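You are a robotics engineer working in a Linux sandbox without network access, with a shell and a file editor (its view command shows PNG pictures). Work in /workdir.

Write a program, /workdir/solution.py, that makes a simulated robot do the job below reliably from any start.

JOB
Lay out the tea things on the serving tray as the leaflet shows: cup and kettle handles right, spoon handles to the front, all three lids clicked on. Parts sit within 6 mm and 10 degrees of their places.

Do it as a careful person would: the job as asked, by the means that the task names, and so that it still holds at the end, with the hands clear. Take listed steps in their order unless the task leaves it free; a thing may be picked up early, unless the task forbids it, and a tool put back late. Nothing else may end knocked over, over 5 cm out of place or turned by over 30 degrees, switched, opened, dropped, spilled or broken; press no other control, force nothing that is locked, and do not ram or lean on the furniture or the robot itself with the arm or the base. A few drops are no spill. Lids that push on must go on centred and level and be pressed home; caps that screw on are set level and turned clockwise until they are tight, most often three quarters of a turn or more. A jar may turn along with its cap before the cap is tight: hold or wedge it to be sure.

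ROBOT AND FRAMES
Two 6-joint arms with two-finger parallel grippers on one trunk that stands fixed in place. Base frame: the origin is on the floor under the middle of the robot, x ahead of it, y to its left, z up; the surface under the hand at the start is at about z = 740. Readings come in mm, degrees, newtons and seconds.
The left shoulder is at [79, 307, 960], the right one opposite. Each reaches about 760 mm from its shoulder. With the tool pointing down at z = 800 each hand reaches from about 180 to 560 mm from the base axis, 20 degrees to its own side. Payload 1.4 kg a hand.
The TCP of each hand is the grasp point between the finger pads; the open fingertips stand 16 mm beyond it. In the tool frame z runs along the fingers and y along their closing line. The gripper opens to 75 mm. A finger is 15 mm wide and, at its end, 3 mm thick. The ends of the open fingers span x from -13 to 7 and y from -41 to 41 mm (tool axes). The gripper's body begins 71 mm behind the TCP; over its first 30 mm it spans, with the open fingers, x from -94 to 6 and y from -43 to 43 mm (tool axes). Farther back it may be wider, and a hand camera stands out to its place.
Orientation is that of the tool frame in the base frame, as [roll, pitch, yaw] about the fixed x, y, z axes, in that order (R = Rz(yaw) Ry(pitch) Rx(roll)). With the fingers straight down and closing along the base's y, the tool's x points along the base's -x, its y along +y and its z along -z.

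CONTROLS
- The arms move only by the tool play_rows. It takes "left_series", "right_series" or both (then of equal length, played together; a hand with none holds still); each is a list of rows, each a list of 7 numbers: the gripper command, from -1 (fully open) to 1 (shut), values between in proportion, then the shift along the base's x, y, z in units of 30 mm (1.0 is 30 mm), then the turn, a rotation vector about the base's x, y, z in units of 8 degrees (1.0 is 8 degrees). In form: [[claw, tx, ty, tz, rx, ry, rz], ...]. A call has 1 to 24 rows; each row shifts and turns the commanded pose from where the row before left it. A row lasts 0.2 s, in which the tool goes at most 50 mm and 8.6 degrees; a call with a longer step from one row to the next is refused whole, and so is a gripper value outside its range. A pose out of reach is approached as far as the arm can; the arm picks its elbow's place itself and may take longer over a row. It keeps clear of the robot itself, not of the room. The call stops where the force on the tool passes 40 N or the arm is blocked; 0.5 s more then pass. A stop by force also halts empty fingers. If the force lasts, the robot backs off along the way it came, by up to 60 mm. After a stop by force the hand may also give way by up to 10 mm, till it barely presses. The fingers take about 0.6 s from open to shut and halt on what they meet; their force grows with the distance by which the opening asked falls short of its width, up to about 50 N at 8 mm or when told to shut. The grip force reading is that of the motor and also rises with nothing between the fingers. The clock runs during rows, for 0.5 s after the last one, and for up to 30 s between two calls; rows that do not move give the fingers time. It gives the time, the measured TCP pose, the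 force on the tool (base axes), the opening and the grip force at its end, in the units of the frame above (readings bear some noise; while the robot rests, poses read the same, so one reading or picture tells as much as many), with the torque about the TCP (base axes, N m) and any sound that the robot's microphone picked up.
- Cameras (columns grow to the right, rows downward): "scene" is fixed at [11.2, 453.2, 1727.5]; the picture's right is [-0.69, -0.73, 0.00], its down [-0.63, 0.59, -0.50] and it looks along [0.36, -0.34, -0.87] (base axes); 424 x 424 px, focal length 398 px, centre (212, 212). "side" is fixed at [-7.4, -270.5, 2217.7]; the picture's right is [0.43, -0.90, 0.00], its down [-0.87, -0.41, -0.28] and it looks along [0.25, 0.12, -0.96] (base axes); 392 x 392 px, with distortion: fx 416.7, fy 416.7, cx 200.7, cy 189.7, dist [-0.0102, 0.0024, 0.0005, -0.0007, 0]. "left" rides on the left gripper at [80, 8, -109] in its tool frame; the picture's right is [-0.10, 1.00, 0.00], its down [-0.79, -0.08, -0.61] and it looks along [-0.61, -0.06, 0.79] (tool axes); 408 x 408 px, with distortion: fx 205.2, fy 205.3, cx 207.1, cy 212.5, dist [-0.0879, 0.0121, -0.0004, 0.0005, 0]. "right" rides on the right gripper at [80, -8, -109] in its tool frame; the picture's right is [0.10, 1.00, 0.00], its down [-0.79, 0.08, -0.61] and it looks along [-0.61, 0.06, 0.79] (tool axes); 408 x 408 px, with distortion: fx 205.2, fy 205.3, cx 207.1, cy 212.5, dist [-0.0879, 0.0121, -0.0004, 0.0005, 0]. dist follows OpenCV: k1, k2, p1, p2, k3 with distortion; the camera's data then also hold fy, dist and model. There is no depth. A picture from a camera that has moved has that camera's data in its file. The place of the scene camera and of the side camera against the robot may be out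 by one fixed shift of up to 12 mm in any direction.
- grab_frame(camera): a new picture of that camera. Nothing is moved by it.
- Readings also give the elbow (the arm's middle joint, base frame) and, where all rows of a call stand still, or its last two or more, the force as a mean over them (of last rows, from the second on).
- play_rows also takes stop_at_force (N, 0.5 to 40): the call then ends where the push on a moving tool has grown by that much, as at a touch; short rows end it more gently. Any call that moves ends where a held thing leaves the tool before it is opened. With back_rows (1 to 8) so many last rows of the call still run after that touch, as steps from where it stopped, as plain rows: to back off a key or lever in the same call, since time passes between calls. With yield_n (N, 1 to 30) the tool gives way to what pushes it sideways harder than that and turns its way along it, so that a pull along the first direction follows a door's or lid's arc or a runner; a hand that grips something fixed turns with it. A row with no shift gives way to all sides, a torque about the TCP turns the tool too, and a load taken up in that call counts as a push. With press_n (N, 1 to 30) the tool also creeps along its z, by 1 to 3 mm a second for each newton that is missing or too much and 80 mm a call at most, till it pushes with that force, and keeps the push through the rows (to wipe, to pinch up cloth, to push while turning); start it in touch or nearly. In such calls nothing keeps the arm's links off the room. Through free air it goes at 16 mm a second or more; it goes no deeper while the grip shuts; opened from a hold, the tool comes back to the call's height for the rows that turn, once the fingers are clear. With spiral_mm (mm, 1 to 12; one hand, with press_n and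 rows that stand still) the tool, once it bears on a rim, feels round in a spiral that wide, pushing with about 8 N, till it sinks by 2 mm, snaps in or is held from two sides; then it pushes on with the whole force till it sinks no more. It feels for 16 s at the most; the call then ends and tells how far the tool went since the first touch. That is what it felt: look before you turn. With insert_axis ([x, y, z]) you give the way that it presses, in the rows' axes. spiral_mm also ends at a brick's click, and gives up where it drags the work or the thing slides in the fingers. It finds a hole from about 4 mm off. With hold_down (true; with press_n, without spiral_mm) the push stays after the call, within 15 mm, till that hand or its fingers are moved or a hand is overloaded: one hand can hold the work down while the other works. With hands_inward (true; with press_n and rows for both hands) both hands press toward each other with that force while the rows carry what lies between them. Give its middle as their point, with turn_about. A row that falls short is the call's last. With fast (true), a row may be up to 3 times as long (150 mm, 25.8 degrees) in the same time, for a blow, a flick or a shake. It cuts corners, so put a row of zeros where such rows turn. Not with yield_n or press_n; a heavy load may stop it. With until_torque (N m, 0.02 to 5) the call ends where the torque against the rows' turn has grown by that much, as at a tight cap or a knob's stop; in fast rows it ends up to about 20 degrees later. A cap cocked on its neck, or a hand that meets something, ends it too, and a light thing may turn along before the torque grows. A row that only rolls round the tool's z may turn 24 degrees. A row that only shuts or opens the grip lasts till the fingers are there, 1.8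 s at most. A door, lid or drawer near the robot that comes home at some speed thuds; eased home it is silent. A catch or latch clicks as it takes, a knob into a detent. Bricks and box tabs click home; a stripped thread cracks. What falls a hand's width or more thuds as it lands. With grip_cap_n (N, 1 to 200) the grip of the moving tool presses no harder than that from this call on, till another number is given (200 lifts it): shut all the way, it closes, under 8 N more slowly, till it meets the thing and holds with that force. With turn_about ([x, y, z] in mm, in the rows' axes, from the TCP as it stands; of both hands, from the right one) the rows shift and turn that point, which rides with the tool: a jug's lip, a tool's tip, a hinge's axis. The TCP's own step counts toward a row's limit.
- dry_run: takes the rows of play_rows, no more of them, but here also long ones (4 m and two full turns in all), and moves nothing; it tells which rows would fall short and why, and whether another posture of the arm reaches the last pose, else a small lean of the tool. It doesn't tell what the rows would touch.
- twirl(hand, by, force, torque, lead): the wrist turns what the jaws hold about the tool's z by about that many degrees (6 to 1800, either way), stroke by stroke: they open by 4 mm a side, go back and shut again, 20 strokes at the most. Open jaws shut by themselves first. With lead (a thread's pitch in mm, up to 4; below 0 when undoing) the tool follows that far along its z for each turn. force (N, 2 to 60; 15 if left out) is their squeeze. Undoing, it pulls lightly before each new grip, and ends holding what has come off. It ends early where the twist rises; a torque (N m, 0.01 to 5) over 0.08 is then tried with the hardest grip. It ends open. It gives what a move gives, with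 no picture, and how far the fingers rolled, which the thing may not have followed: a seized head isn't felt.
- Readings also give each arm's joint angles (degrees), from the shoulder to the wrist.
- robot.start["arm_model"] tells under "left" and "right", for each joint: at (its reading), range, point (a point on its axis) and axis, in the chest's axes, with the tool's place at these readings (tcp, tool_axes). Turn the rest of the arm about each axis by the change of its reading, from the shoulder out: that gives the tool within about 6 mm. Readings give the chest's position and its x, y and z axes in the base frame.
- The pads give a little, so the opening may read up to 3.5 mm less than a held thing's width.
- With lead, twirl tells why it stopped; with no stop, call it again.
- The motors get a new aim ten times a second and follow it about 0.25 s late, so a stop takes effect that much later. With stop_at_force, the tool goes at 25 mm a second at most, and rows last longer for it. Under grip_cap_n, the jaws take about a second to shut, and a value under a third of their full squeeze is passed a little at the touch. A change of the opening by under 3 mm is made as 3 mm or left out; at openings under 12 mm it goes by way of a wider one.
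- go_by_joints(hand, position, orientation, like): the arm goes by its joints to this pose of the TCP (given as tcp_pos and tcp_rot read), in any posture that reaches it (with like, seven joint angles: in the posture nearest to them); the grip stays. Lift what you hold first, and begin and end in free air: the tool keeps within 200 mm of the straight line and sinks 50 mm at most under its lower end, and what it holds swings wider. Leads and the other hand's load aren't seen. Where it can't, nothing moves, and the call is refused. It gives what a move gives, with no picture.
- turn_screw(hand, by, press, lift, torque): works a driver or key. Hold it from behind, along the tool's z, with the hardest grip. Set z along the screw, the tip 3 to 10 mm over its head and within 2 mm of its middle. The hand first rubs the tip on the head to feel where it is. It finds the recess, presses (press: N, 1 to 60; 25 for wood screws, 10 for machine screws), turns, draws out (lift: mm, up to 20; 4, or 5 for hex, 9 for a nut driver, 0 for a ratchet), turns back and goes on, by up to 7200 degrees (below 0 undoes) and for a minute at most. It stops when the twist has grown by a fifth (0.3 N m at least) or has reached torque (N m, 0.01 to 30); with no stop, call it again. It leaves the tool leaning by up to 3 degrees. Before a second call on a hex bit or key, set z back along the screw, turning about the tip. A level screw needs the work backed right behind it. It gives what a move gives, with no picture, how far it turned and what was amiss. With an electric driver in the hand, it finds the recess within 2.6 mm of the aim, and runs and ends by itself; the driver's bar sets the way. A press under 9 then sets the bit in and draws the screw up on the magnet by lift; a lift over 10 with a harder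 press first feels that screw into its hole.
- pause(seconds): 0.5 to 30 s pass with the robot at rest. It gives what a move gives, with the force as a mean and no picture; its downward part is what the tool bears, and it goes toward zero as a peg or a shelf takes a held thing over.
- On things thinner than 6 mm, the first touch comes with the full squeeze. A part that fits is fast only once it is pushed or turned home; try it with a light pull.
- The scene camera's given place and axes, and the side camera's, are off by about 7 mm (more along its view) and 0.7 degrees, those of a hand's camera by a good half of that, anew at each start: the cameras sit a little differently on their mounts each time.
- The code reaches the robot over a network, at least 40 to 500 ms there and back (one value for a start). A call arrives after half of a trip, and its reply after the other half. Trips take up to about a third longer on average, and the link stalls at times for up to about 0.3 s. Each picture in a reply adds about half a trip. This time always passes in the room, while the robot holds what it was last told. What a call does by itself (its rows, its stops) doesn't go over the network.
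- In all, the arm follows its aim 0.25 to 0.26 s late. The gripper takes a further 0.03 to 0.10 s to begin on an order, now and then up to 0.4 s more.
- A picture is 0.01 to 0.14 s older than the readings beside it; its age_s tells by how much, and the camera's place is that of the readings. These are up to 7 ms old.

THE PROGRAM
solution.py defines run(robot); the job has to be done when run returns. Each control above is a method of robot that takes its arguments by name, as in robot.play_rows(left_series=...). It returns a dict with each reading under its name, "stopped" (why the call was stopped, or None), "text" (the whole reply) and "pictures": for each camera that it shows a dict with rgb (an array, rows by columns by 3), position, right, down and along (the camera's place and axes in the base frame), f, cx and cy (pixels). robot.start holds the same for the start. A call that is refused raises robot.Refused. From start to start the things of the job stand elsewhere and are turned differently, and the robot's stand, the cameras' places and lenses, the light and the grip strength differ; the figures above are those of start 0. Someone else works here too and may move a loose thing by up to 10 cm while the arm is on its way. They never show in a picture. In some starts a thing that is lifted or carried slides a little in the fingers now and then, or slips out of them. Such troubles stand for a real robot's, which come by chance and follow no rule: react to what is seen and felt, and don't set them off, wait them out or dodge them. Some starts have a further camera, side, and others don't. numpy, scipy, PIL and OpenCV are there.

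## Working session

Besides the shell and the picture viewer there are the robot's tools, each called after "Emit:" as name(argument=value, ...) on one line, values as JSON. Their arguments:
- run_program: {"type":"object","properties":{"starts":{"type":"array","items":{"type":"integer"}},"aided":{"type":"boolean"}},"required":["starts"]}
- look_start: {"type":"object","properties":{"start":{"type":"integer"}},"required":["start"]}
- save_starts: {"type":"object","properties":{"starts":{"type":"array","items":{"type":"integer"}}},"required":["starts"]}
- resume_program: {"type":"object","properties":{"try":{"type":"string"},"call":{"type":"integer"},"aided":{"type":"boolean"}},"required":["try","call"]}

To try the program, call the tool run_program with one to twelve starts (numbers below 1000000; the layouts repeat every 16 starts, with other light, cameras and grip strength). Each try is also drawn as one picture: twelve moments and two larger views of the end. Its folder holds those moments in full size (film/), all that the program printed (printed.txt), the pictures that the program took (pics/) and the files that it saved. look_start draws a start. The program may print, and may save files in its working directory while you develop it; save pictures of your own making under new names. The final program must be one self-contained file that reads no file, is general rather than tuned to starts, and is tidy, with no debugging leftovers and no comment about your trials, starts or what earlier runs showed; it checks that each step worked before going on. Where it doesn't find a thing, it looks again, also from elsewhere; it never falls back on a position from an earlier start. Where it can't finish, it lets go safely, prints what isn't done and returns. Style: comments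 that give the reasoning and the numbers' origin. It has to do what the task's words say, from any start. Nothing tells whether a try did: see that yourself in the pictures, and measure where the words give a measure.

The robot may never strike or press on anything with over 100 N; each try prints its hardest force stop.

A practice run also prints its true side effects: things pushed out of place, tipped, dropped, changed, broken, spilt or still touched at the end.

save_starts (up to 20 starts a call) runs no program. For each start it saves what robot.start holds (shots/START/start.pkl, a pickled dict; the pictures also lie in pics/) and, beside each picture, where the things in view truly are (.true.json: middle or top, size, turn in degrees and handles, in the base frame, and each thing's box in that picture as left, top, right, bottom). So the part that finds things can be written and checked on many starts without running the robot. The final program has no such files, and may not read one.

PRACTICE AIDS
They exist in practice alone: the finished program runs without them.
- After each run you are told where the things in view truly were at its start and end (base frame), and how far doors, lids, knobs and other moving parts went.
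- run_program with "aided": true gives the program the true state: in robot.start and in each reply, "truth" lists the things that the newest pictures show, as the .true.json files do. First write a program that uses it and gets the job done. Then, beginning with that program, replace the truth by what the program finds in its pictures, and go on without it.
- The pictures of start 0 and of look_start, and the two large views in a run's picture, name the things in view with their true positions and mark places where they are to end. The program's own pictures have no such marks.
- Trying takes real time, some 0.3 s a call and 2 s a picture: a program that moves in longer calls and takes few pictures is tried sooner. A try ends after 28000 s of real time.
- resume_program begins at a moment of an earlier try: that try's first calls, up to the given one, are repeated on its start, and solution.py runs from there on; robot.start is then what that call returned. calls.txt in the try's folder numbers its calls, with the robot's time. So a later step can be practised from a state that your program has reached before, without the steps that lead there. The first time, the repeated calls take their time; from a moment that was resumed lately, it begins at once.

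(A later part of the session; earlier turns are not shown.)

```bash
cd /workdir; cat > geo.py <<'E'
import numpy as np, cv2, pickle
def project(p,P):
    P=np.asarray(P,float); d=P-np.asarray(p['position'])
    x=d@np.asarray(p['right']); y=d@np.asarray(p['down']); z=d@np.asarray(p['along'])
    x=x/z;y=y/z
    if p.get('dist') is not None:
        k1,k2,p1,p2,k3=p['dist']; r2=x*x+y*y; g=1+k1*r2+k2*r2*r2+k3*r2**3
        x,y=x*g+2*p1*x*y+p2*(r2+2*x*x),y*g+p1*(r2+2*y*y)+2*p2*x*y
    return np.stack([p['f']*x+p['cx'],p.get('fy',p['f'])*y+p['cy']],-1)
def ortho(p,z=745,x0=100,x1=900,y0=-700,y1=750,res=1.0):
    xs=np.arange(x1,x0,-res); ys=np.arange(y1,y0,-res)
    X,Y=np.meshgrid(xs,ys,indexing='ij')
    uv=project(p,np.stack([X,Y,np.full_like(X,z)],-1)).astype(np.float32)
    return cv2.remap(p['rgb'],uv[...,0]-.5,uv[...,1]-.5,cv2.INTER_CUBIC)
E
cat > t2.py <<'E'
from geo import *
for g in range(2):
    ims=[]
    for s in range(8*g,8*g+8):
        d=pickle.load(open(f'shots/{s}/start.pkl','rb'))
        im=ortho(d['scene'] if 'scene' in d else d['pictures']['scene'],res=1.8)
        cv2.putText(im,str(s),(5,25),0,1,(255,255,0),2)
        ims.append(im)
    cv2.imwrite(f'v/o{g}.png',np.vstack([np.hstack(ims[i:i+2]) for i in range(0,8,2)])[...,::-1])
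E
python3 t2.py; python3 -c "
import pickle
d=pickle.load(open('shots/0/start.pkl','rb'));print(d.keys())"
```

```text
dict_keys(['stopped', 'text', 't', 'left_tcp_pos', 'left_tcp_rot', 'left_contact_force', 'left_torque', 'left_finger_gap', 'left_grip_force', 'left_joint angles', 'left_elbow', 'right_tcp_pos', 'right_tcp_rot', 'right_contact_force', 'right_torque', 'right_finger_gap', 'right_grip_force', 'right_joint angles', 'right_elbow', 'chest position', 'chest axes', 'pictures', 'arm_model'])
```

View /workdir/v/o1.png

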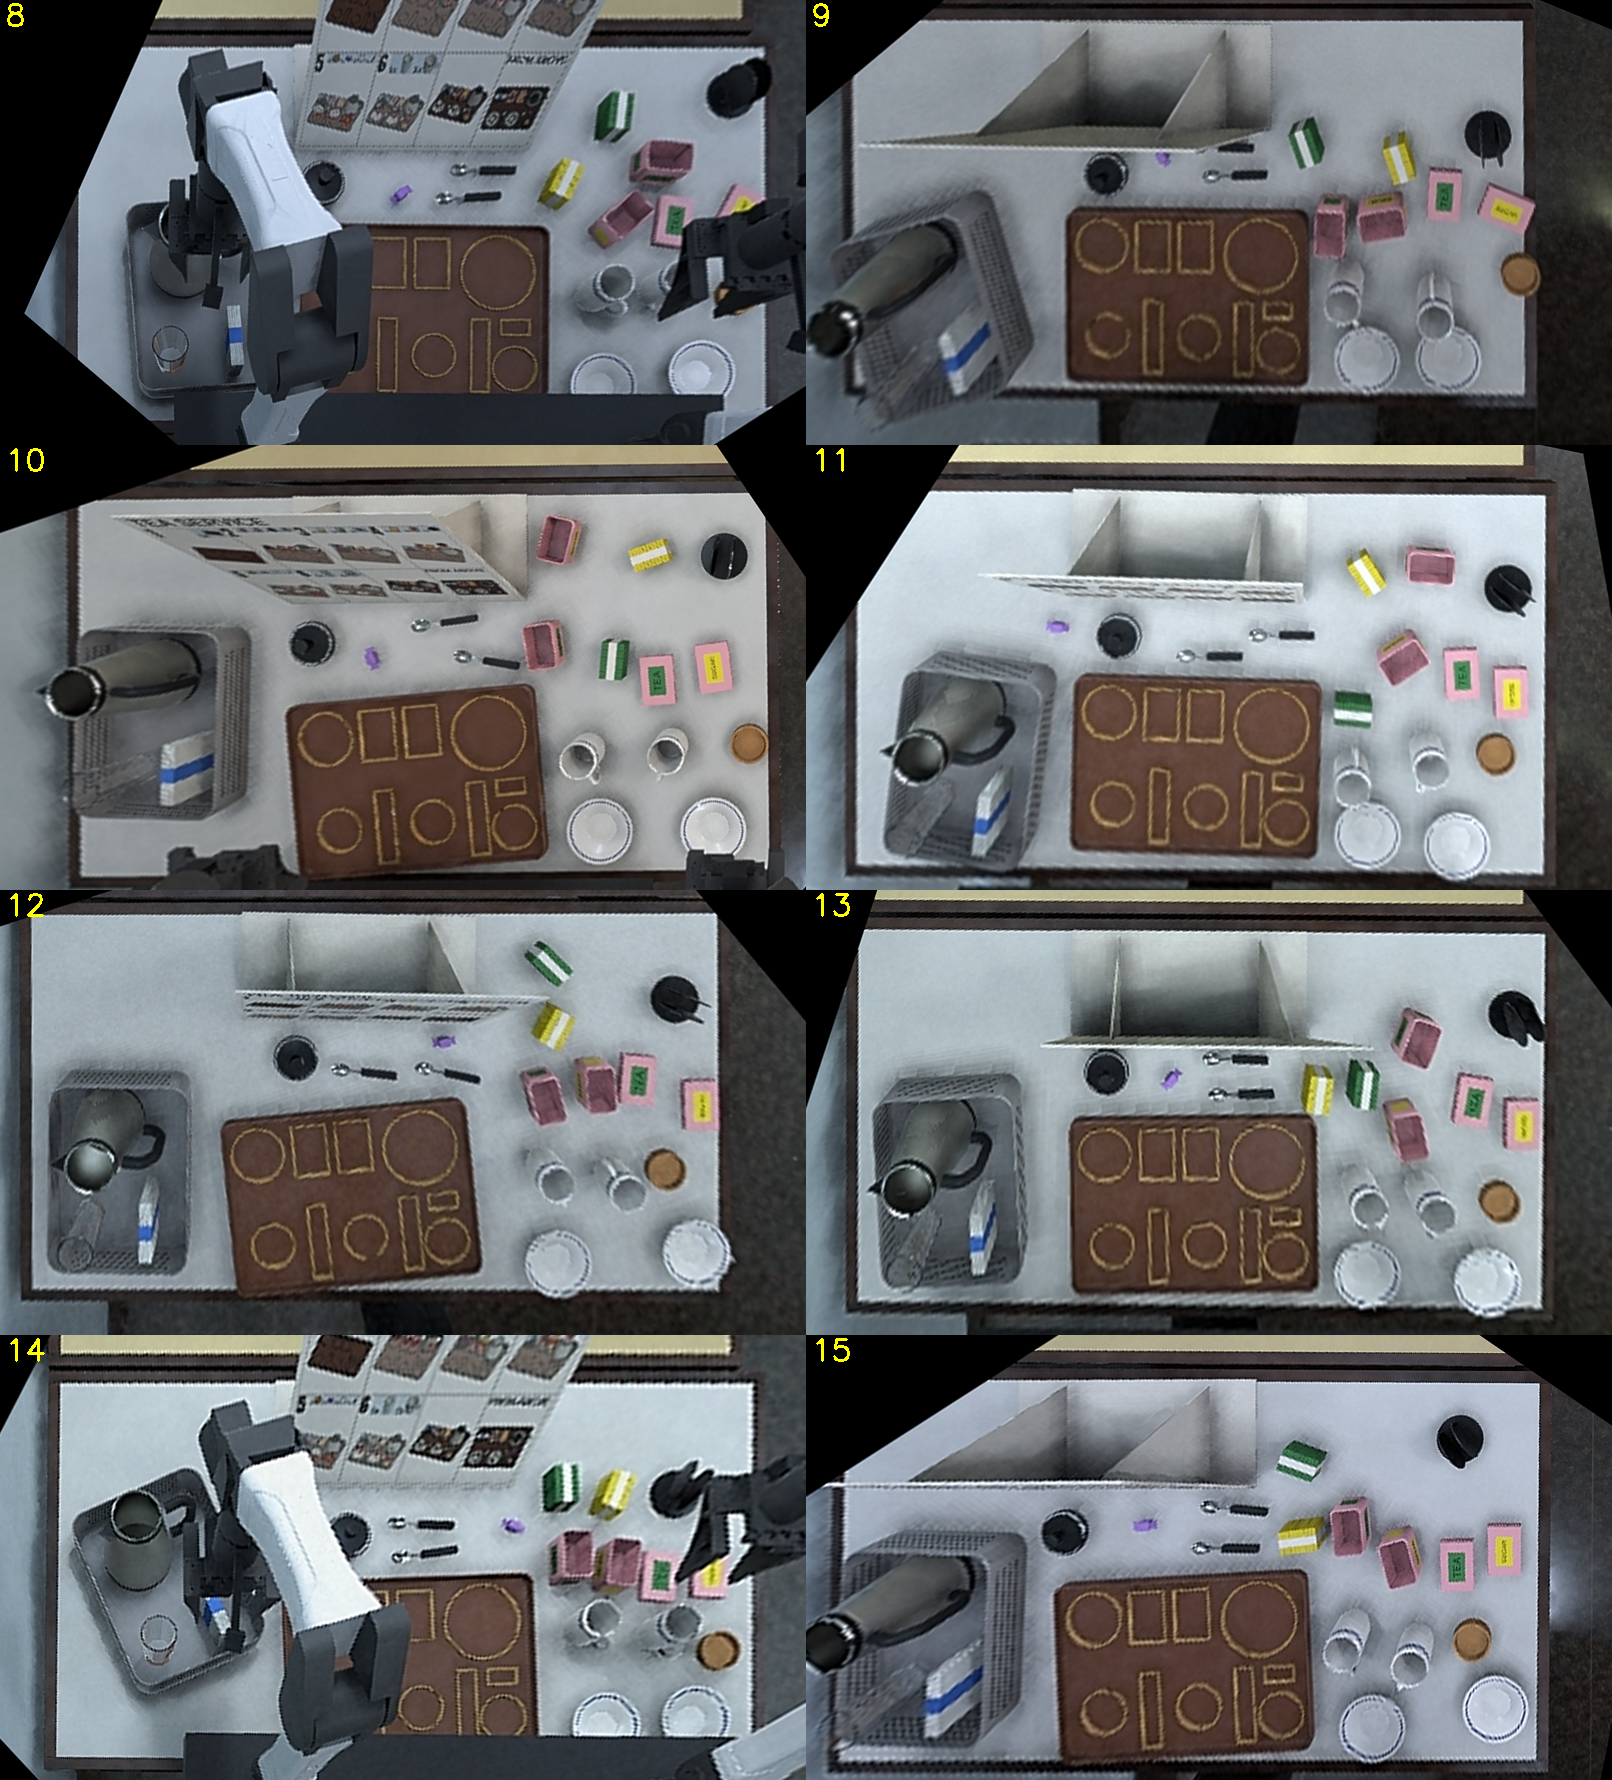

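```bash
cd /workdir; cat >> geo.py <<'E'
def rays(p,uv):
    uv=np.asarray(uv,float).reshape(-1,1,2)
    K=np.array([[p['f'],0,p['cx']],[0,p.get('fy',p['f']),p['cy']],[0,0,1]])
    n=cv2.undistortPointsIter(uv,K,np.asarray(p.get('dist',np.zeros(5)),float),None,None,(3,30,1e-9)).reshape(-1,2)
    d=n[:,:1]*p['right']+n[:,1:]*p['down']+np.asarray(p['along'])
    return d/np.linalg.norm(d,axis=1,keepdims=True)
def tri(obs):
    A=np.zeros((3,3));b=np.zeros(3)
    for p,uv in obs:
        d=rays(p,uv)[0]; M=np.eye(3)-np.outer(d,d); A+=M;b+=M@p['position']
    return np.linalg.solve(A,b)
def onz(p,uv,z):
    d=rays(p,uv); return p['position']+d*((z-p['position'][2])/d[:,2:])
E
cat > t3.py <<'E'
from geo import *
np.set_printoptions(precision=1,suppress=True,linewidth=200)
d=pickle.load(open('shots/0/start.pkl','rb')); P=d['pictures']
for a,b in [((165,358),(475,90)),((550,128),(806,224)),((340,635),(443,303)),((655,402),(735,427)),((1232,438),(808,866))]:
    print(tri([(P['scene'],np.array(a)/3),(P['side'],np.array(b)/3)]))
from scipy.spatial.transform import Rotation as Ro
np.set_printoptions(precision=3,suppress=True,linewidth=200)
for s in range(0,16,3):
  d=pickle.load(open(f'shots/{s}/start.pkl','rb'))
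  for h in ['left','right']:
    m=d['arm_model'][h]
    zero=np.array([0,0,0,90,90,90,0.])
    pts=np.array(m['point']);ax=np.array(m['axis']);R=np.eye(3);t=np.zeros(3);out=[];oa=[]
    for i in range(7):
        out.append(R@pts[i]+t);oa.append(R@ax[i])
        if i==2: continue
        r=Ro.from_rotvec(ax[i]/np.linalg.norm(ax[i])*np.radians(zero[i]-m['at'][i])).as_matrix()
        t=t+R@(pts[i]-r@pts[i]);R=R@r
    print(s,h,np.round(np.array(out)[[0,1,3,4,5,6]].ravel(),1),np.round(R@m['tcp']+t,1))
    if s==0: print(np.array(oa),R@np.array(m['tool_axes']).T,m['range'])
    p=d['pictures'][h]; Rt=Ro.from_euler('xyz',d[h+'_tcp_rot'],degrees=True).as_matrix()
    print('   cam',Rt.T@(p['position']-d[h+'_tcp_pos']),Rt.T@p['right'],Rt.T@p['along'],p['f'],p['cx'],p['cy'],p['dist'], np.array(m['tcp'])+d['chest position']-d[h+'_tcp_pos'])
E
python3 t3.py
```

```text
[772.5 262.7 992.7]
[ 768.6 -151.1  999.4]
[626.9 264.6 726. ]
[ 627.9 -157.1  730.8]
[ 149.  -438.8  858.4]
0 left [ 60.  300.  -40.9  79.9 300.    0.   80.  300.  264.  325.  299.9 323.9 364.5 300.  250.  325.  300.  214.7] [281.  300.   83.6]
[[ 0.  0. -1.]
 [-0.  1.  0.]
 [ 0.  0.  0.]
 [-0.  1.  0.]
 [-0.  1. -0.]
 [ 1.  0. -0.]
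 [ 0.  0.  1.]] [[-1. -0. -0.]
 [ 0.  1. -0.]
 [ 0. -0. -1.]] [[-148.0, 173.0], [-88.0, 118.0], [0.0, 0.0], [2.0, 175.0], [-88.0, 88.0], [2.0, 178.0], [-118.0, 118.0]]
   cam [  79.723    8.649 -109.79 ] [-0.098  0.995  0.001] [-0.609 -0.061  0.791] 205.2 207.1 212.5 [-0.088  0.012 -0.     0.001  0.   ] [-0.1  0.3  0. ]
0 right [  60.  -300.   -40.9   80.  -300.    -0.    80.  -300.   264.   325.  -300.   324.   364.4 -300.   250.   325.  -300.   214.8] [ 281.  -300.    83.7]
[[ 0.  0.  1.]
 [-0.  1.  0.]
 [ 0.  0.  0.]
 [-0.  1.  0.]
 [-0.  1. -0.]
 [-1. -0. -0.]
 [ 0.  0. -1.]] [[-1. -0.  0.]
 [-0.  1.  0.]
 [-0. -0. -1.]] [[-148.0, 173.0], [-88.0, 118.0], [0.0, 0.0], [2.0, 175.0], [-88.0, 88.0], [2.0, 178.0], [-118.0, 118.0]]
   cam [  79.971   -7.609 -109.277] [0.097 0.995 0.001] [-0.61   0.059  0.79 ] 205.2 207.1 212.5 [-0.088  0.012 -0.     0.001  0.   ] [0.1 0.2 0.1]
3 left [ 60.  300.  -40.9  80.  300.    0.   80.  299.9 264.  325.  299.9 324.  364.5 300.  250.  325.  300.1 214.7] [280.9 300.1  83.7]
   cam [  79.684    7.371 -110.37 ] [-0.097  0.995  0.   ] [-0.608 -0.06   0.791] 205.2 207.1 212.5 [-0.088  0.012 -0.     0.001  0.   ] [-0.1  0.2  0.3]
3 right [  60.  -300.   -40.9   80.  -300.     0.    80.  -300.   264.   325.  -300.   324.   364.5 -300.   250.   325.1 -300.   214.7] [ 281.1 -300.    83.7]
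   cam [  79.714   -7.796 -109.471] [ 0.098  0.995 -0.   ] [-0.608  0.06   0.791] 205.2 207.1 212.5 [-0.088  0.012 -0.     0.001  0.   ] [0.2 0.3 0.3]
6 left [ 60.  300.  -40.9  80.  299.9   0.   80.  300.  264.1 325.  299.9 324.  364.5 300.  250.  325.  300.  214.7] [281.  299.9  83.7]
   cam [  80.494    7.977 -109.996] [-0.097  0.995 -0.001] [-0.609 -0.059  0.791] 205.2 207.1 212.5 [-0.088  0.012 -0.     0.001  0.   ] [ 0.2  0.2 -0.3]
6 right [  60.  -300.   -40.9   80.  -299.9    0.    80.  -300.   264.   325.  -299.9  323.9  364.5 -300.   250.   325.1 -300.   214.7] [ 281.  -299.9   83.7]
   cam [  80.332   -7.972 -109.204] [ 0.098  0.995 -0.001] [-0.609  0.061  0.791] 205.2 207.1 212.5 [-0.088  0.012 -0.     0.001  0.   ] [ 0.3  0.3 -0.5]
9 left [ 60.  300.  -40.9  80.  300.    0.   80.  300.  264.  324.9 299.9 324.  364.5 300.  250.  325.  300.  214.7] [281.  300.   83.6]
   cam [  79.788    8.518 -110.27 ] [-0.096  0.995  0.001] [-0.608 -0.059  0.792] 205.2 207.1 212.5 [-0.088  0.012 -0.     0.001  0.   ] [ 0.   0.3 -0.1]
9 right [  60.  -300.   -40.9   80.  -300.     0.    80.  -300.   263.9  325.  -299.9  324.   364.5 -300.1  250.   325.  -300.   214.7] [ 281.  -300.    83.7]
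   cam [  79.953   -7.589 -109.431] [0.099 0.995 0.   ] [-0.609  0.06   0.791] 205.2 207.1 212.5 [-0.088  0.012 -0.     0.001  0.   ] [0.3 0.2 0. ]
12 left [ 60.  300.  -40.9  80.  300.   -0.   80.  299.9 264.  325.  300.  324.  364.5 299.9 250.1 325.  300.  214.7] [281.1 300.   83.7]
   cam [  79.913    8.442 -110.191] [-0.099  0.995 -0.   ] [-0.609 -0.06   0.791] 205.2 207.1 212.5 [-0.088  0.012 -0.     0.001  0.   ] [-0.1 -0.1  0. ]
12 right [  60.  -300.   -40.9   80.  -299.9    0.    80.  -300.   264.   325.  -300.   324.   364.5 -300.   250.   325.  -300.   214.7] [ 281.  -300.    83.7]
   cam [  80.41    -7.434 -109.459] [0.096 0.995 0.001] [-0.61   0.058  0.79 ] 205.2 207.1 212.5 [-0.088  0.012 -0.     0.001  0.   ] [ 0.2 -0.1 -0.1]
15 left [ 60.  300.  -40.9  80.  299.9   0.   80.1 300.  264.1 325.  300.  324.  364.6 300.  250.  325.  300.  214.7] [281.  300.   83.6]
   cam [  81.246    7.845 -110.089] [-0.098  0.995 -0.   ] [-0.61 -0.06  0.79] 205.2 207.1 212.5 [-0.088  0.012 -0.     0.001  0.   ] [-0.3  0.2  0. ]
15 right [  60.  -300.   -40.9   80.  -300.    -0.    80.  -300.   264.   325.  -299.9  324.   364.5 -300.   250.   325.  -300.   214.7] [ 281.  -300.    83.7]
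   cam [  80.598   -7.473 -109.724] [0.096 0.995 0.001] [-0.61   0.058  0.79 ] 205.2 207.1 212.5 [-0.088  0.012 -0.     0.001  0.   ] [0.  0.2 0.2]
```

```bash
cd /workdir; cat > kin.py <<'E'
import numpy as np
from scipy.spatial.transform import Rotation as Ro
BASE={'left':np.array([60.,300.,960.]),'right':np.array([60.,-300.,960.])}
SGN={'left':np.array([-1,1,1,1,-1,-1.]),'right':np.ones(6)}
LO=np.array([-148,-88,2,-88,2,-118.]);HI=np.array([173,118,175,88,178,118.])
def Rx(a):
    c,s=np.cos(np.radians(a)),np.sin(np.radians(a));return np.array([[1,0,0],[0,c,-s],[0,s,c]])
def Ry(a):
    c,s=np.cos(np.radians(a)),np.sin(np.radians(a));return np.array([[c,0,s],[0,1,0],[-s,0,c]])
def Rz(a):
    c,s=np.cos(np.radians(a)),np.sin(np.radians(a));return np.array([[c,-s,0],[s,c,0],[0,0,1]])
DOWN=np.diag([-1.,1,-1])
def fk(h,q,frames=False):
    s=SGN[h]
    R1=Rz(s[0]*q[0]);p2=BASE[h]+R1@[20,0,0]
    R2=R1@Ry(q[1]);p3=p2+R2@[0,0,264]
    R3=R2@Ry(q[2]-90);p4=p3+R3@[245,0,60]
    R4=R3@Ry(q[3]-90);p5=p4+R4@[0,0,-74]
    R5=R4@Rx(-s[4]*(q[4]-90))
    R6=R5@Rz(-s[5]*q[5])
    p=p5+R6@[-44,0,-166.3]
    if frames: return p,R6@DOWN,[BASE[h],p2,p3,p4,p5,p5],[R1[:,2]*s[0],R1[:,1],R1[:,1],R1[:,1],-s[4]*R4[:,0],-s[5]*R5[:,2]]
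    return p,R6@DOWN
def ik(h,p,R):
    s=SGN[h]
    W=p-166.3*R[:,2]-44*R[:,0]-BASE[h]
    a=np.degrees(np.arctan2(W[1],W[0]))
    R1=Rz(a);w=R1.T@W;L=R1.T@R@DOWN
    up=L[:,2]
    pit=np.degrees(np.arctan2(up[0],up[2]))
    side=-np.degrees(np.arcsin(np.clip(up[1],-1,1)))
    M=(Ry(pit)@Rx(side)).T@L
    roll=np.degrees(np.arctan2(M[1,0],M[0,0]))
    j=w+Ry(pit)@[0,0,74]-[20,0,0]
    r=np.hypot(j[0],j[2]);l2=np.hypot(245,60)
    c=(r*r-264**2-l2**2)/(2*264*l2)
    if abs(c)>1: return None
    e=np.arccos(c)
    q2=np.degrees(np.arctan2(j[0],j[2])-np.arctan2(l2*np.sin(e),264+l2*np.cos(e)))
    q3=np.degrees(e)+np.degrees(np.arctan2(60,245))
    q=np.array([s[0]*a,q2,q3,pit+180-q2-q3,90-s[4]*side,-s[5]*roll])
    return q
def ok(q,m=0): return q is not None and np.all(q>=LO+m) and np.all(q<=HI-m)
def eul(R): return Ro.from_matrix(R).as_euler('xyz',degrees=True).tolist()
def mat(e): return Ro.from_euler('xyz',e,degrees=True).as_matrix()
def q6(r,h): return np.delete(np.array(r[h+'_joint angles']),2)
def tool(az=0,tilt=0,roll=0): return Rz(az)@Ry(-tilt)@Rz(roll)@DOWN
E
cat > t4.py <<'E'
from kin import *; import pickle
np.set_printoptions(precision=2,suppress=True,linewidth=200)
for s in range(0,16,4):
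  d=pickle.load(open(f'shots/{s}/start.pkl','rb'))
  for h in ['left','right']:
    q=q6(d,h);p,R=fk(h,q)
    print(p-d[h+'_tcp_pos'],Ro.from_matrix(R.T@mat(d[h+'_tcp_rot'])).as_rotvec(degrees=True),ik(h,p,R)-q)
rng=np.random.default_rng(0)
for i in range(4):
    q=rng.uniform([-60,0,40,0,40,-100],[60,80,120,88,140,100]);h=['left','right'][i%2]
    print(ik(h,*fk(h,q))-q)
n=np.array([np.cos(np.radians(28)),0,-np.sin(np.radians(28))]);up=np.array([-n[2],0,n[0]])
for h,y in [('right',-100),('right',0),('left',105),('left',210)]:
  for v in (70,200):
    for a in (50,65):
      T=np.array([627,y,740])+v*up
      R=tool(0,a); c=T-n*(160 if a==50 else 140); p=c-R@[80,0,-109]
      tip=p+R@[0,0,16]
      print(h,y,v,a,p,ik(h,p,R),'clear',(T-tip)@n)
E
python3 t4.py
```

```text
[-0.26  0.24 -0.11] [-0.01 -0.07  0.1 ] [ 0. -0. -0.  0.  0.  0.]
[ 0.05  0.   -0.08] [ 0.02 -0.05  0.  ] [ 0.  0. -0.  0.  0.  0.]
[-0.14  0.17 -0.08] [ 0.03 -0.04 -0.  ] [ 0.  0.  0. -0.  0.  0.]
[0.4  0.33 0.3 ] [ 0.06 -0.   -0.  ] [ 0. -0. -0.  0.  0.  0.]
[-0.2  -0.06 -0.11] [-0.08 -0.09 -0.  ] [-0. -0.  0. -0.  0. -0.]
[-0.12  0.21  0.19] [-0.    0.01  0.  ] [ 0.  0.  0. -0.  0.  0.]
[-0.12 -0.07  0.1 ] [ 0.03  0.04 -0.  ] [ 0. -0. -0.  0.  0.  0.]
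[-0.09  0.03 -0.3 ] [ 0.04 -0.03 -0.  ] [ 0. -0.  0.  0.  0.  0.]
[-0.  0. -0.  0.  0.  0.]
[ 0.  0.  0. -0.  0.  0.]
[ 0. -0.  0.  0. -0.  0.]
[ 0. -0.  0. -0.  0. -0.]
right -100 70 50 [ 653.51 -100.    868.14] [ 22.02  53.75  63.23  15.17 106.69  14.58] clear 21.09861464285356
right -100 70 65 [ 668.85 -100.    893.97] [ 22.76  48.62  77.75  -9.55 110.53  10.05] clear 19.358184655113718
right -100 200 50 [ 714.54 -100.    982.92] None clear 21.09861464285361
right -100 200 65 [ 729.88 -100.   1008.75] None clear 19.358184655113718
right 0 70 50 [653.51   0.   868.14] [ 31.25  75.55  20.3   38.61 113.42  21.31] clear 21.09861464285356
right 0 70 65 [668.85   0.   893.97] [ 32.18  60.98  53.8    4.07 118.86  14.89] clear 19.358184655113718
right 0 200 50 [714.54   0.   982.92] None clear 21.09861464285361
right 0 200 65 [ 729.88    0.   1008.75] None clear 19.358184655113718
left 105 70 50 [653.51 105.   868.14] [ 21.53  53.22  64.24  14.59 106.32  14.23] clear 21.09861464285356
left 105 70 65 [668.85 105.   893.97] [ 22.25  48.19  78.57 -10.02 110.07   9.81] clear 19.358184655113718
left 105 200 50 [714.54 105.   982.92] None clear 21.09861464285361
left 105 200 65 [ 729.88  105.   1008.75] None clear 19.358184655113718
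left 210 70 50 [653.51 210.   868.14] [10.32 45.87 78.08  6.51 97.89  6.67] clear 21.09861464285356
left 210 70 65 [668.85 210.   893.97] [ 10.69  41.99  90.27 -16.88  99.68   4.56] clear 19.358184655113718
left 210 200 50 [714.54 210.   982.92] None clear 21.09861464285361
left 210 200 65 [ 729.88  210.   1008.75] [ 9.5  51.84 45.67 17.79 98.6   4.05] clear 19.358184655113718
```

```bash
cd /workdir; cat > ex1.py <<'E'
import pickle, time
def run(robot):
    log=[]
    print(robot.start.keys(), [a for a in dir(robot) if a[0]!='_'])
    print(robot.start.get('truth'))
    def rec(tag,r):
        log.append((tag,r)); print(tag,r['t'] if 't' in r else None,r.get('stopped'),list(r.get('pictures',{})),round(time.time()-t0,1)); return r
    t0=time.time()
    def go(h,p,R):
        try:
            r=rec('go',robot.go_by_joints(hand=h,position=list(map(float,p)),orientation=eul(R)))
            print('   err',np.round(np.array(r[h+'_tcp_pos'])-p,1),np.round(Ro.from_matrix(mat(r[h+'_tcp_rot'])@R.T).as_rotvec(degrees=True),1),r[h+'_contact_force'])
            return r
        except robot.Refused as e: print('refused',e)
    r=rec('rows',robot.play_rows(right_series=[[-1,0,0,0.5,0,0,0]]*2)); print(r['text'])
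    r=rec('grab',robot.grab_frame(camera='right')); print(r['text'])
    r=go('left',[330,350,1040],tool()); print(r['text'])
    n=np.array([np.cos(np.radians(28)),0,-np.sin(np.radians(28))]);up=np.array([-n[2],0,n[0]])
    for h,ys in [('right',(-100,0)),('left',(210,105))]:
        go(h,[500,ys[0],1020],tool(0,40))
        for y in ys:
            for v,a,d in ((60,65,155),(130,70,160),(190,80,150)):
                T=np.array([627,y,740])+v*up
                R=tool(0,a); c=T-n*d; p=c-R@[80,0,-109]
                while not ok(ik(h,p,R),2): p=p-[5,0,0]
                go(h,p,R); rec('leaf',robot.grab_frame(camera=h))
        go(h,[500,ys[0],1020],tool(0,40))
        go(h,[330,350 if h=='left' else -350,1040],tool())
    rng=np.random.default_rng(0)
    for h in ['right','left']:
        k=0
        while k<22:
            p=rng.uniform([260,-100,860],[500,200,1000]);R=tool(rng.uniform(-40,40),rng.uniform(-25,25),rng.uniform(-100,100))
            c=p+R@[80,0,-109]; look=R@np.array([-.35,0,.94]); g=c+look*(745-c[2])/look[2]
            if not ok(ik(h,p,R),4) or c[0]<240 or abs(g[0]-318)>90 or abs(g[1]-43)>140: continue
            if go(h,p,R): rec('cal',robot.grab_frame(camera=h))
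            k+=1
        go(h,[330,350 if h=='left' else -350,1040],tool())
    pickle.dump(log,open('log.pkl','wb'))
E
cat kin.py ex1.py > solution.py
```

```text
(no output)
```

Emit:
run_program(starts=[0], aided=true)

```text
start 0: the program crashed; ended at 1 s after 3 calls; force stops 0; side effects: none; picture: runs/003_start0/film.png
truly, at the start (base frame, mm): serving tray middle [318.0, 43.0, 749.0], turned -92.0 degrees; small guest kettle middle [434.0, 428.0, 810.0], turned -85.0 degrees; small fluted glass middle [259.0, 469.0, 790.0], turned -85.0 degrees; banded napkin pack middle [284.0, 360.0, 777.0], turned 5.0 degrees; rimmed cork coaster middle [397.0, -573.0, 746.0], turned -120.0 degrees; round napkin stand middle [696.0, -489.0, 768.0], turned -65.0 degrees; blue-rimmed saucer middle [222.0, -326.0, 748.0], turned -87.0 degrees; blue-banded cup middle [371.0, -247.0, 771.0], turned -170.0 degrees; black-handled spoon middle [530.0, 4.0, 745.0], turned 16.0 degrees; blue-rimmed saucer middle [237.0, -500.0, 748.0], turned -70.0 degrees; blue-banded cup middle [355.0, -354.0, 771.0], turned -172.0 degrees; black-handled spoon middle [587.0, -22.0, 745.0], turned -3.0 degrees; pink tea tub middle [516.0, -266.0, 760.0], turned -93.0 degrees; tea bag pack middle [719.0, -348.0, 757.0], turned 26.0 degrees; pink sugar tub middle [463.0, -342.0, 760.0], turned -100.0 degrees; sugar sachet pack middle [551.0, -172.0, 757.0], turned 165.0 degrees
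truly, at the end (base frame, mm): serving tray middle [318.0, 43.0, 749.0], turned -92.0 degrees; small guest kettle middle [434.0, 428.0, 810.0], turned -85.0 degrees; small fluted glass middle [259.0, 469.0, 790.0], turned -85.0 degrees; banded napkin pack middle [284.0, 360.0, 777.0], turned 5.0 degrees; rimmed cork coaster middle [397.0, -573.0, 746.0], turned -120.0 degrees; round napkin stand middle [696.0, -489.0, 768.0], turned -65.0 degrees; blue-rimmed saucer middle [222.0, -326.0, 748.0], turned -87.0 degrees; blue-banded cup middle [371.0, -247.0, 771.0], turned -170.0 degrees; black-handled spoon middle [530.0, 4.0, 745.0], turned 16.0 degrees; blue-rimmed saucer middle [237.0, -500.0, 748.0], turned -70.0 degrees; blue-banded cup middle [355.0, -354.0, 771.0], turned -172.0 degrees; black-handled spoon middle [587.0, -22.0, 745.0], turned -3.0 degrees; pink tea tub middle [516.0, -266.0, 760.0], turned -93.0 degrees; tea bag pack middle [719.0, -348.0, 757.0], turned 26.0 degrees; pink sugar tub middle [463.0, -342.0, 760.0], turned -100.0 degrees; sugar sachet pack middle [551.0, -172.0, 757.0], turned 165.0 degrees
, 'foot_top_z': [740.0, 802.0]}, {'name': 'black-handled spoon', 'centre': [530.0, 4.0, 745.0], 'size': [23.0, 117.0, 11.0], 'yaw': 16.0, 'tilt': 0, 'foot_top_z': [740.0, 751.0]}, {'name': 'blue-rimmed saucer', 'centre': [237.0, -500.0, 748.0], 'size': [113.0, 116.0, 16.0], 'yaw': -70.0, 'tilt': 0, 'foot_top_z': [740.0, 756.0]}, {'name': 'blue-banded cup', 'centre': [355.0, -354.0, 771.0], 'size': [87.0, 60.0, 62.0], 'yaw': -172.0, 'tilt': 0, 'foot_top_z': [740.0, 802.0]}, {'name': 'black-handled spoon', 'centre': [587.0, -22.0, 745.0], 'size': [23.0, 117.0, 11.0], 'yaw': -3.0, 'tilt': 0, 'foot_top_z': [740.0, 751.0]}, {'name': 'pink tea tub',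 'centre': [516.0, -266.0, 760.0], 'size': [52.0, 80.0, 40.0], 'yaw': -93.0, 'tilt': 0, 'foot_top_z': [740.0, 780.0]}, {'name': 'tea bag pack', 'centre': [719.0, -348.0, 757.0], 'size': [40.0, 64.0, 34.0], 'yaw': 26.0, 'tilt': 0, 'foot_top_z': [740.0, 773.0]}, {'name': 'pink sugar tub', 'centre': [463.0, -342.0, 760.0], 'size': [52.0, 80.0, 40.0], 'yaw': -100.0, 'tilt': 0, 'foot_top_z': [740.0, 780.0]}, {'name': 'sugar sachet pack', 'centre': [551.0, -172.0, 757.0], 'size': [40.0, 64.0, 34.0], 'yaw': 165.0, 'tilt': 0, 'foot_top_z': [740.0, 773.0]}]
rows 1.0 None [] 1.0
t: 1.0
left_tcp_pos: [293.2, 408.5, 951.0]
left_tcp_rot: [-180.0, -1.1, -179.3]
left_contact_force: [0.1, 0.1, 0.3]
left_torque: [-0.02, 0.02, -0.01]
left_finger_gap: 75.0
left_grip_force: 0.1
left_joint angles: [-21.3, 7.0, 0.0, 104.0, 70.1, 90.4, -20.5]
left_elbow: [109.1, 319.0, 1222.0]
right_tcp_pos: [277.7, -183.8, 1031.0]
right_tcp_rot: [179.1, 0.3, -179.8]
right_contact_force: [-2.4, -0.5, -3.0]
right_torque: [0.0, -0.04, 0.04]
right_finger_gap: 75.0
right_grip_force: 0.1
right_joint angles: [23.6, 3.5, 0.0, 89.3, 86.6, 89.3, 23.4]
right_elbow: [93.1, -285.8, 1224.0]
right joints allow a turn about the tool's z of: [0.0, 0.0]
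chest position: [0.0, -0.0, 960.1]
chest axes: [[1.0, 0.0, 0.0], [0.0, 1.0, 0.0], [0.0, 0.0, 1.0]]
grab None None ['right'] 1.6
taken
refused it found no way there; nothing moved
Traceback (most recent call last):
  File "solution.py", line 64, in run
    r=go('left',[330,350,1040],tool()); print(r['text'])
                                              ~^^^^^^^^
TypeError: 'NoneType' object is not subscriptable
```

```bash
cd /workdir; sed -i "s/\[330,350,1040\],tool()/[330,350,1020],tool(0,15)/; s/else -350,1040\],tool()/else -350,1020],tool(0,15)/g; /robot.start.get('truth')/d" ex1.py; cat kin.py ex1.py > solution.py
```

```text
(no output)
```

Emit:
run_program(starts=[0], aided=true)

```text
start 0: the program ran to its end; ended at 84 s after 123 calls; force stops 0; side effects: none; picture: runs/004_start0/film.png
truly, at the start (base frame, mm): serving tray middle [318.0, 43.0, 749.0], turned -92.0 degrees; small guest kettle middle [434.0, 428.0, 810.0], turned -85.0 degrees; small fluted glass middle [259.0, 469.0, 790.0], turned -85.0 degrees; banded napkin pack middle [284.0, 360.0, 777.0], turned 5.0 degrees; rimmed cork coaster middle [397.0, -573.0, 746.0], turned -120.0 degrees; round napkin stand middle [696.0, -489.0, 768.0], turned -65.0 degrees; blue-rimmed saucer middle [222.0, -326.0, 748.0], turned -87.0 degrees; blue-banded cup middle [371.0, -247.0, 771.0], turned -170.0 degrees; black-handled spoon middle [530.0, 4.0, 745.0], turned 16.0 degrees; blue-rimmed saucer middle [237.0, -500.0, 748.0], turned -70.0 degrees; blue-banded cup middle [355.0, -354.0, 771.0], turned -172.0 degrees; black-handled spoon middle [587.0, -22.0, 745.0], turned -3.0 degrees; pink tea tub middle [516.0, -266.0, 760.0], turned -93.0 degrees; tea bag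 pack middle [719.0, -348.0, 757.0], turned 26.0 degrees; pink sugar tub middle [463.0, -342.0, 760.0], turned -100.0 degrees; sugar sachet pack middle [551.0, -172.0, 757.0], turned 165.0 degrees
truly, at the end (base frame, mm): serving tray middle [318.0, 43.0, 749.0], turned -92.0 degrees; small guest kettle middle [434.0, 428.0, 810.0], turned -85.0 degrees; small fluted glass middle [259.0, 469.0, 790.0], turned -85.0 degrees; banded napkin pack middle [284.0, 360.0, 777.0], turned 5.0 degrees; rimmed cork coaster middle [397.0, -573.0, 746.0], turned -120.0 degrees; round napkin stand middle [696.0, -489.0, 768.0], turned -65.0 degrees; blue-rimmed saucer middle [222.0, -326.0, 748.0], turned -87.0 degrees; blue-banded cup middle [371.0, -247.0, 771.0], turned -170.0 degrees; black-handled spoon middle [530.0, 4.0, 745.0], turned 16.0 degrees; blue-rimmed saucer middle [237.0, -500.0, 748.0], turned -70.0 degrees; blue-banded cup middle [355.0, -354.0, 771.0], turned -172.0 degrees; black-handled spoon middle [587.0, -22.0, 745.0], turned -3.0 degrees; pink tea tub middle [516.0, -266.0, 760.0], turned -93.0 degrees; tea bag pack middle [719.0, -348.0, 757.0], turned 26.0 degrees; pink sugar tub middle [463.0, -342.0, 760.0], turned -100.0 degrees; sugar sachet pack middle [551.0, -172.0, 757.0], turned 165.0 degrees
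4
   err [3.7 4.5 3.2] [ 1.7 -0.9 -3.4] [2.2, -0.4, 1.5]
go 53.7 None [] 67.9
   err [-0.3  1.5 -2.3] [ 0.  -1.  -1.4] [-4.0, 1.1, -0.6]
cal None None ['left'] 68.5
go 54.8 None [] 69.7
   err [-6.8 -2.4  1.6] [-0.6  0.4  3.9] [-4.0, 3.6, -1.4]
cal None None ['left'] 70.5
go 56.5 None [] 71.5
   err [-3.   2.7  6.7] [-0.3  0.6 -3.7] [-5.0, 6.4, -1.5]
cal None None ['left'] 72.2
go 57.7 None [] 73.4
   err [ 3.1  6.5 -9.6] [4.6 0.4 2.2] [5.2, -4.2, -0.2]
cal None None ['left'] 74.1
go 58.9 None [] 75.3
   err [-12.   -3.9  -7.5] [-1.8  3.4  3.7] [1.9, -4.3, -0.1]
cal None None ['left'] 76.0
go 60.0 None [] 77.2
   err [ 7.4 -2.9  3.4] [-0.3 -3.6  1.6] [-4.5, 5.1, -1.2]
cal None None ['left'] 78.0
go 61.6 None [] 79.4
   err [ 0.5  3.5 -6.7] [ 0.3 -0.8 -4. ] [4.4, -1.3, 0.4]
cal None None ['left'] 80.0
go 63.0 None [] 80.8
   err [-4.2 -9.8  9.9] [-3.5  0.2  0.3] [-4.8, 5.0, -2.0]
cal None None ['left'] 81.4
go 64.5 None [] 83.1
   err [-3.8  3.4 -4.1] [2.7 1.  3.9] [3.8, -2.8, 0.2]
cal None None ['left'] 83.7
go 65.7 None [] 84.6
   err [-7.  -9.2  6.4] [-3.9  0.3  1.5] [-2.8, 3.9, -2.4]
cal None None ['left'] 85.4
go 66.8 None [] 86.6
   err [-2.9 11.1  2.2] [2.3 0.8 1.5] [2.0, -0.8, 0.6]
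cal None None ['left'] 87.2
go 68.6 None [] 88.3
   err [ 2.2  1.3 -6. ] [-0.4 -0.3 -4.1] [4.7, -1.4, -0.3]
cal None None ['left'] 88.9
go 70.5 None [] 90.9
   err [-3.2 -0.  -5. ] [-0.5  2.1  3.7] [4.2, -2.4, 1.7]
cal None None ['left'] 91.6
go 71.5 None [] 92.6
   err [ 3.7 -3.2 -3. ] [-0.   0.1 -2.3] [2.8, -2.0, -0.5]
cal None None ['left'] 93.4
go 73.0 None [] 94.4
   err [ 5.2 -0.9  2.6] [-0.7 -2.  -1.3] [-5.4, 5.1, -1.7]
cal None None ['left'] 94.9
go 74.4 None [] 96.4
   err [-0.8  5.9 -5.7] [ 0.7  0.5 -4.2] [5.3, -0.6, 0.8]
cal None None ['left'] 97.1
go 75.9 None [] 98.6
   err [-7.6  0.2 -2.7] [0.2 2.2 4.3] [2.7, -3.3, 1.0]
cal None None ['left'] 99.3
go 77.4 None [] 100.5
   err [1.7 6.8 0.2] [-0.1 -1.9 -4.1] [-4.8, 2.8, -1.4]
cal None None ['left'] 101.2
go 78.7 None [] 101.9
   err [-6.1 -3.8  5.1] [ 0.7 -0.6  3.5] [-6.9, 5.5, -1.9]
cal None None ['left'] 102.6
go 79.8 None [] 103.2
   err [-1.2 -0.  -1.4] [-0.4  1.  -3.4] [3.3, -3.3, 2.4]
cal None None ['left'] 103.7
go 81.1 None [] 104.7
   err [-8.7  2.8 -4.5] [ 0.7  3.4 -1.6] [4.3, -1.6, -0.2]
cal None None ['left'] 105.3
go 82.3 None [] 106.1
   err [6.2 0.8 4.8] [-0.9 -3.2 -3.9] [-3.7, 1.5, -0.3]
cal None None ['left'] 106.9
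go 83.8 None [] 108.2
   err [-1.1 -0.5  1.4] [-0.   0.6  4.1] [2.4, 0.0, 2.4]
```

```bash
cd /workdir; ls runs/004_start0 runs/004_start0/film; ls runs/004_start0/pics | head -12; head -c 600 runs/004_start0/calls.txt; sed -n 20,42p runs/004_start0/printed.txt | cut -c1-200; cat > t5.py <<'E'
from geo import *
log=pickle.load(open('runs/004_start0/log.pkl','rb'))
L=[list(r['pictures'].values())[0] for t,r in log if t=='leaf']
print(log[1][1].keys())
ims=[cv2.resize(p['rgb'][::-1,::-1],None,fx=1.0,fy=1.0) for p in L]
cv2.imwrite('v/a.png',np.vstack([np.hstack(ims[i:i+3]) for i in range(0,12,3)])[...,::-1])
E
python3 t5.py
```

```text
runs/004_start0:
calls.txt
film
film.png
log.pkl
pics
printed.txt
solution.py

runs/004_start0/film:
00_0s.png
01_5s.png
02_16s.png
03_21s.png
04_32s.png
05_38s.png
06_50s.png
07_55s.png
08_66s.png
09_71s.png
10_82s.png
11_84s.png
000_left.json
000_left.png
000_right.json
000_right.png
000_scene.json
000_scene.png
000_side.json
000_side.png
002_right.json
002_right.png
006_right.json
006_right.png
1 1.0 s play_rows
2 1.0 s grab_frame
3 2.0 s go_by_joints
4 3.0 s go_by_joints
5 4.1 s go_by_joints
6 4.2 s grab_frame
7 5.1 s go_by_joints
8 5.2 s grab_frame
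9 6.1 s go_by_joints
10 6.1 s grab_frame
11 7.1 s go_by_joints
12 7.1 s grab_frame
13 8.1 s go_by_joints
14 8.2 s grab_frame
15 9.1 s go_by_joints
16 9.2 s grab_frame
17 10.4 s go_by_joints
18 11.7 s go_by_joints
19 12.7 s go_by_joints
20 13.8 s go_by_joints
21 13.9 s grab_frame
22 14.8 s go_by_joints
23 14.9 s grab_frame
24 15.8 s go_by_joints
25 15.8 s grab_frame
26 16.8 s go_by_joints
27 16.8 s grab_frame
28 17.7 s go_by_joints
29 17.right joints allow a turn about the tool's z of: [0.0, 0.0]
chest position: [0.0, -0.0, 960.1]
chest axes: [[1.0, 0.0, 0.0], [0.0, 1.0, 0.0], [0.0, 0.0, 1.0]]
grab None None ['right'] 1.2
taken
go 2.0 None [] 1.9
   err [1.  3.9 0.5] [ 1.2 -0.5 -1.6] [-1.5, -0.7, -1.2]
t: 2.0
left_tcp_pos: [331.0, 353.9, 1020.5]
left_tcp_rot: [178.7, 15.5, 178.1]
left_contact_force: [-1.5, -0.7, -1.2]
left_torque: [0.12, -0.08, -0.08]
left_finger_gap: 75.0
left_grip_force: 0.0
left_joint angles: [-10.5, -3.3, 0.0, 97.9, 70.0, 88.0, -12.0]
left_elbow: [65.0, 301.0, 1223.9]
right_tcp_pos: [275.7, -184.6, 1031.4]
right_tcp_rot: [179.3, -0.2, -179.8]
right_contact_force: [-2.2, -0.3, -2.1]
right_torque: [0.01, -0.06, 0.05]
right_finger_gap: 75.0
right_grip_force: 0.0
right_joint angles: [23.5, 3.5, 0.0, 89.3, 87.2, 89.3, 23.4]
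dict_keys(['stopped', 'text', 'taken', 'truth', 'pictures'])
```

View /workdir/v/a.png

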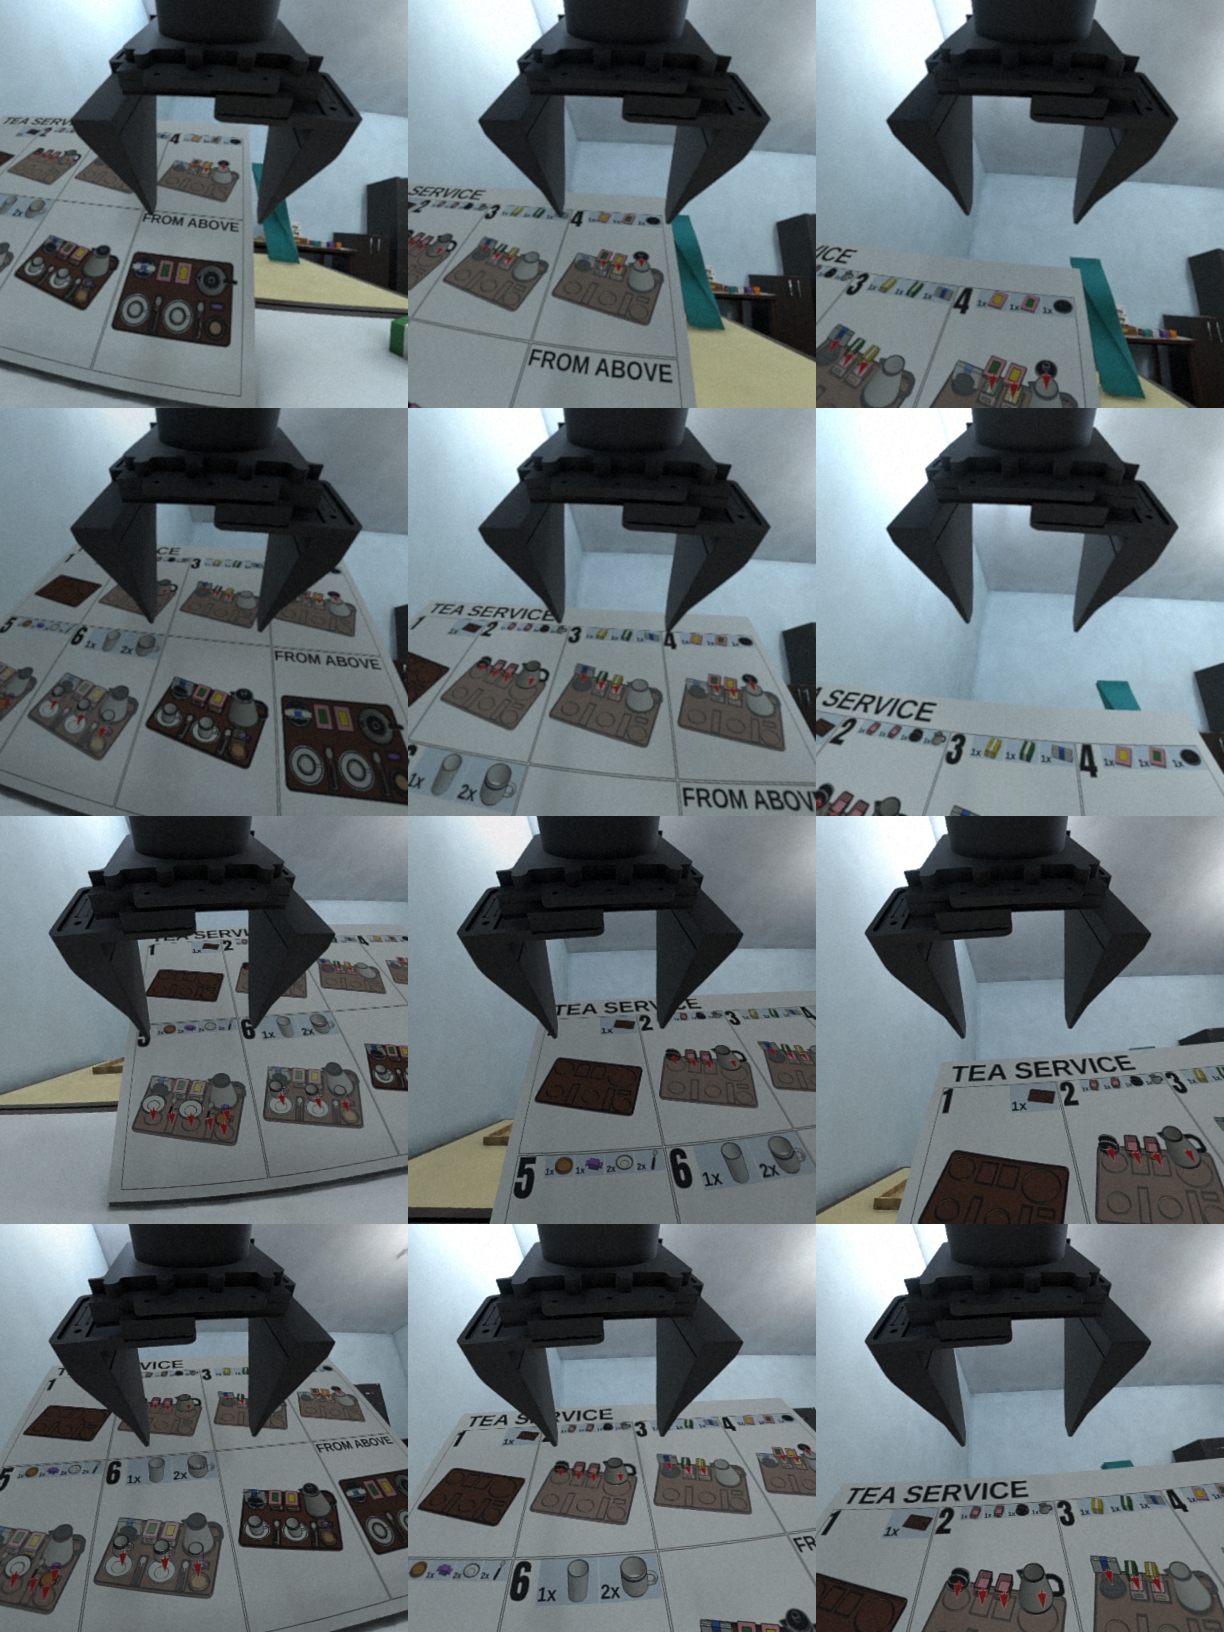

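```bash
cd /workdir; cat > t5.py <<'E'
from geo import *
log=pickle.load(open('runs/004_start0/log.pkl','rb'))
L=[list(r['pictures'].values())[0]['rgb'][::-1,::-1] for t,r in log if t=='leaf']
def crop(i,x0,y0,w,h,s):
    a=L[i][y0:y0+h,x0:x0+w].astype(float); a=np.clip(a/np.percentile(a,98),0,1)**0.75*255
    return cv2.resize(a.astype(np.uint8),None,fx=s,fy=s,interpolation=cv2.INTER_LANCZOS4)
A=crop(0,100,235,150,120,5);B=crop(3,130,250,150,120,5)
C=crop(11,110,288,150,120,5);D=crop(11,258,288,150,120,5)
E=crop(2,130,288,150,120,5);F=crop(6,115,230,150,120,5)
cv2.imwrite('v/a.png',np.vstack([np.hstack([A,B]),np.hstack([C,D]),np.hstack([E,F])])[...,::-1])
E
python3 t5.py
```

```text
(no output)
```

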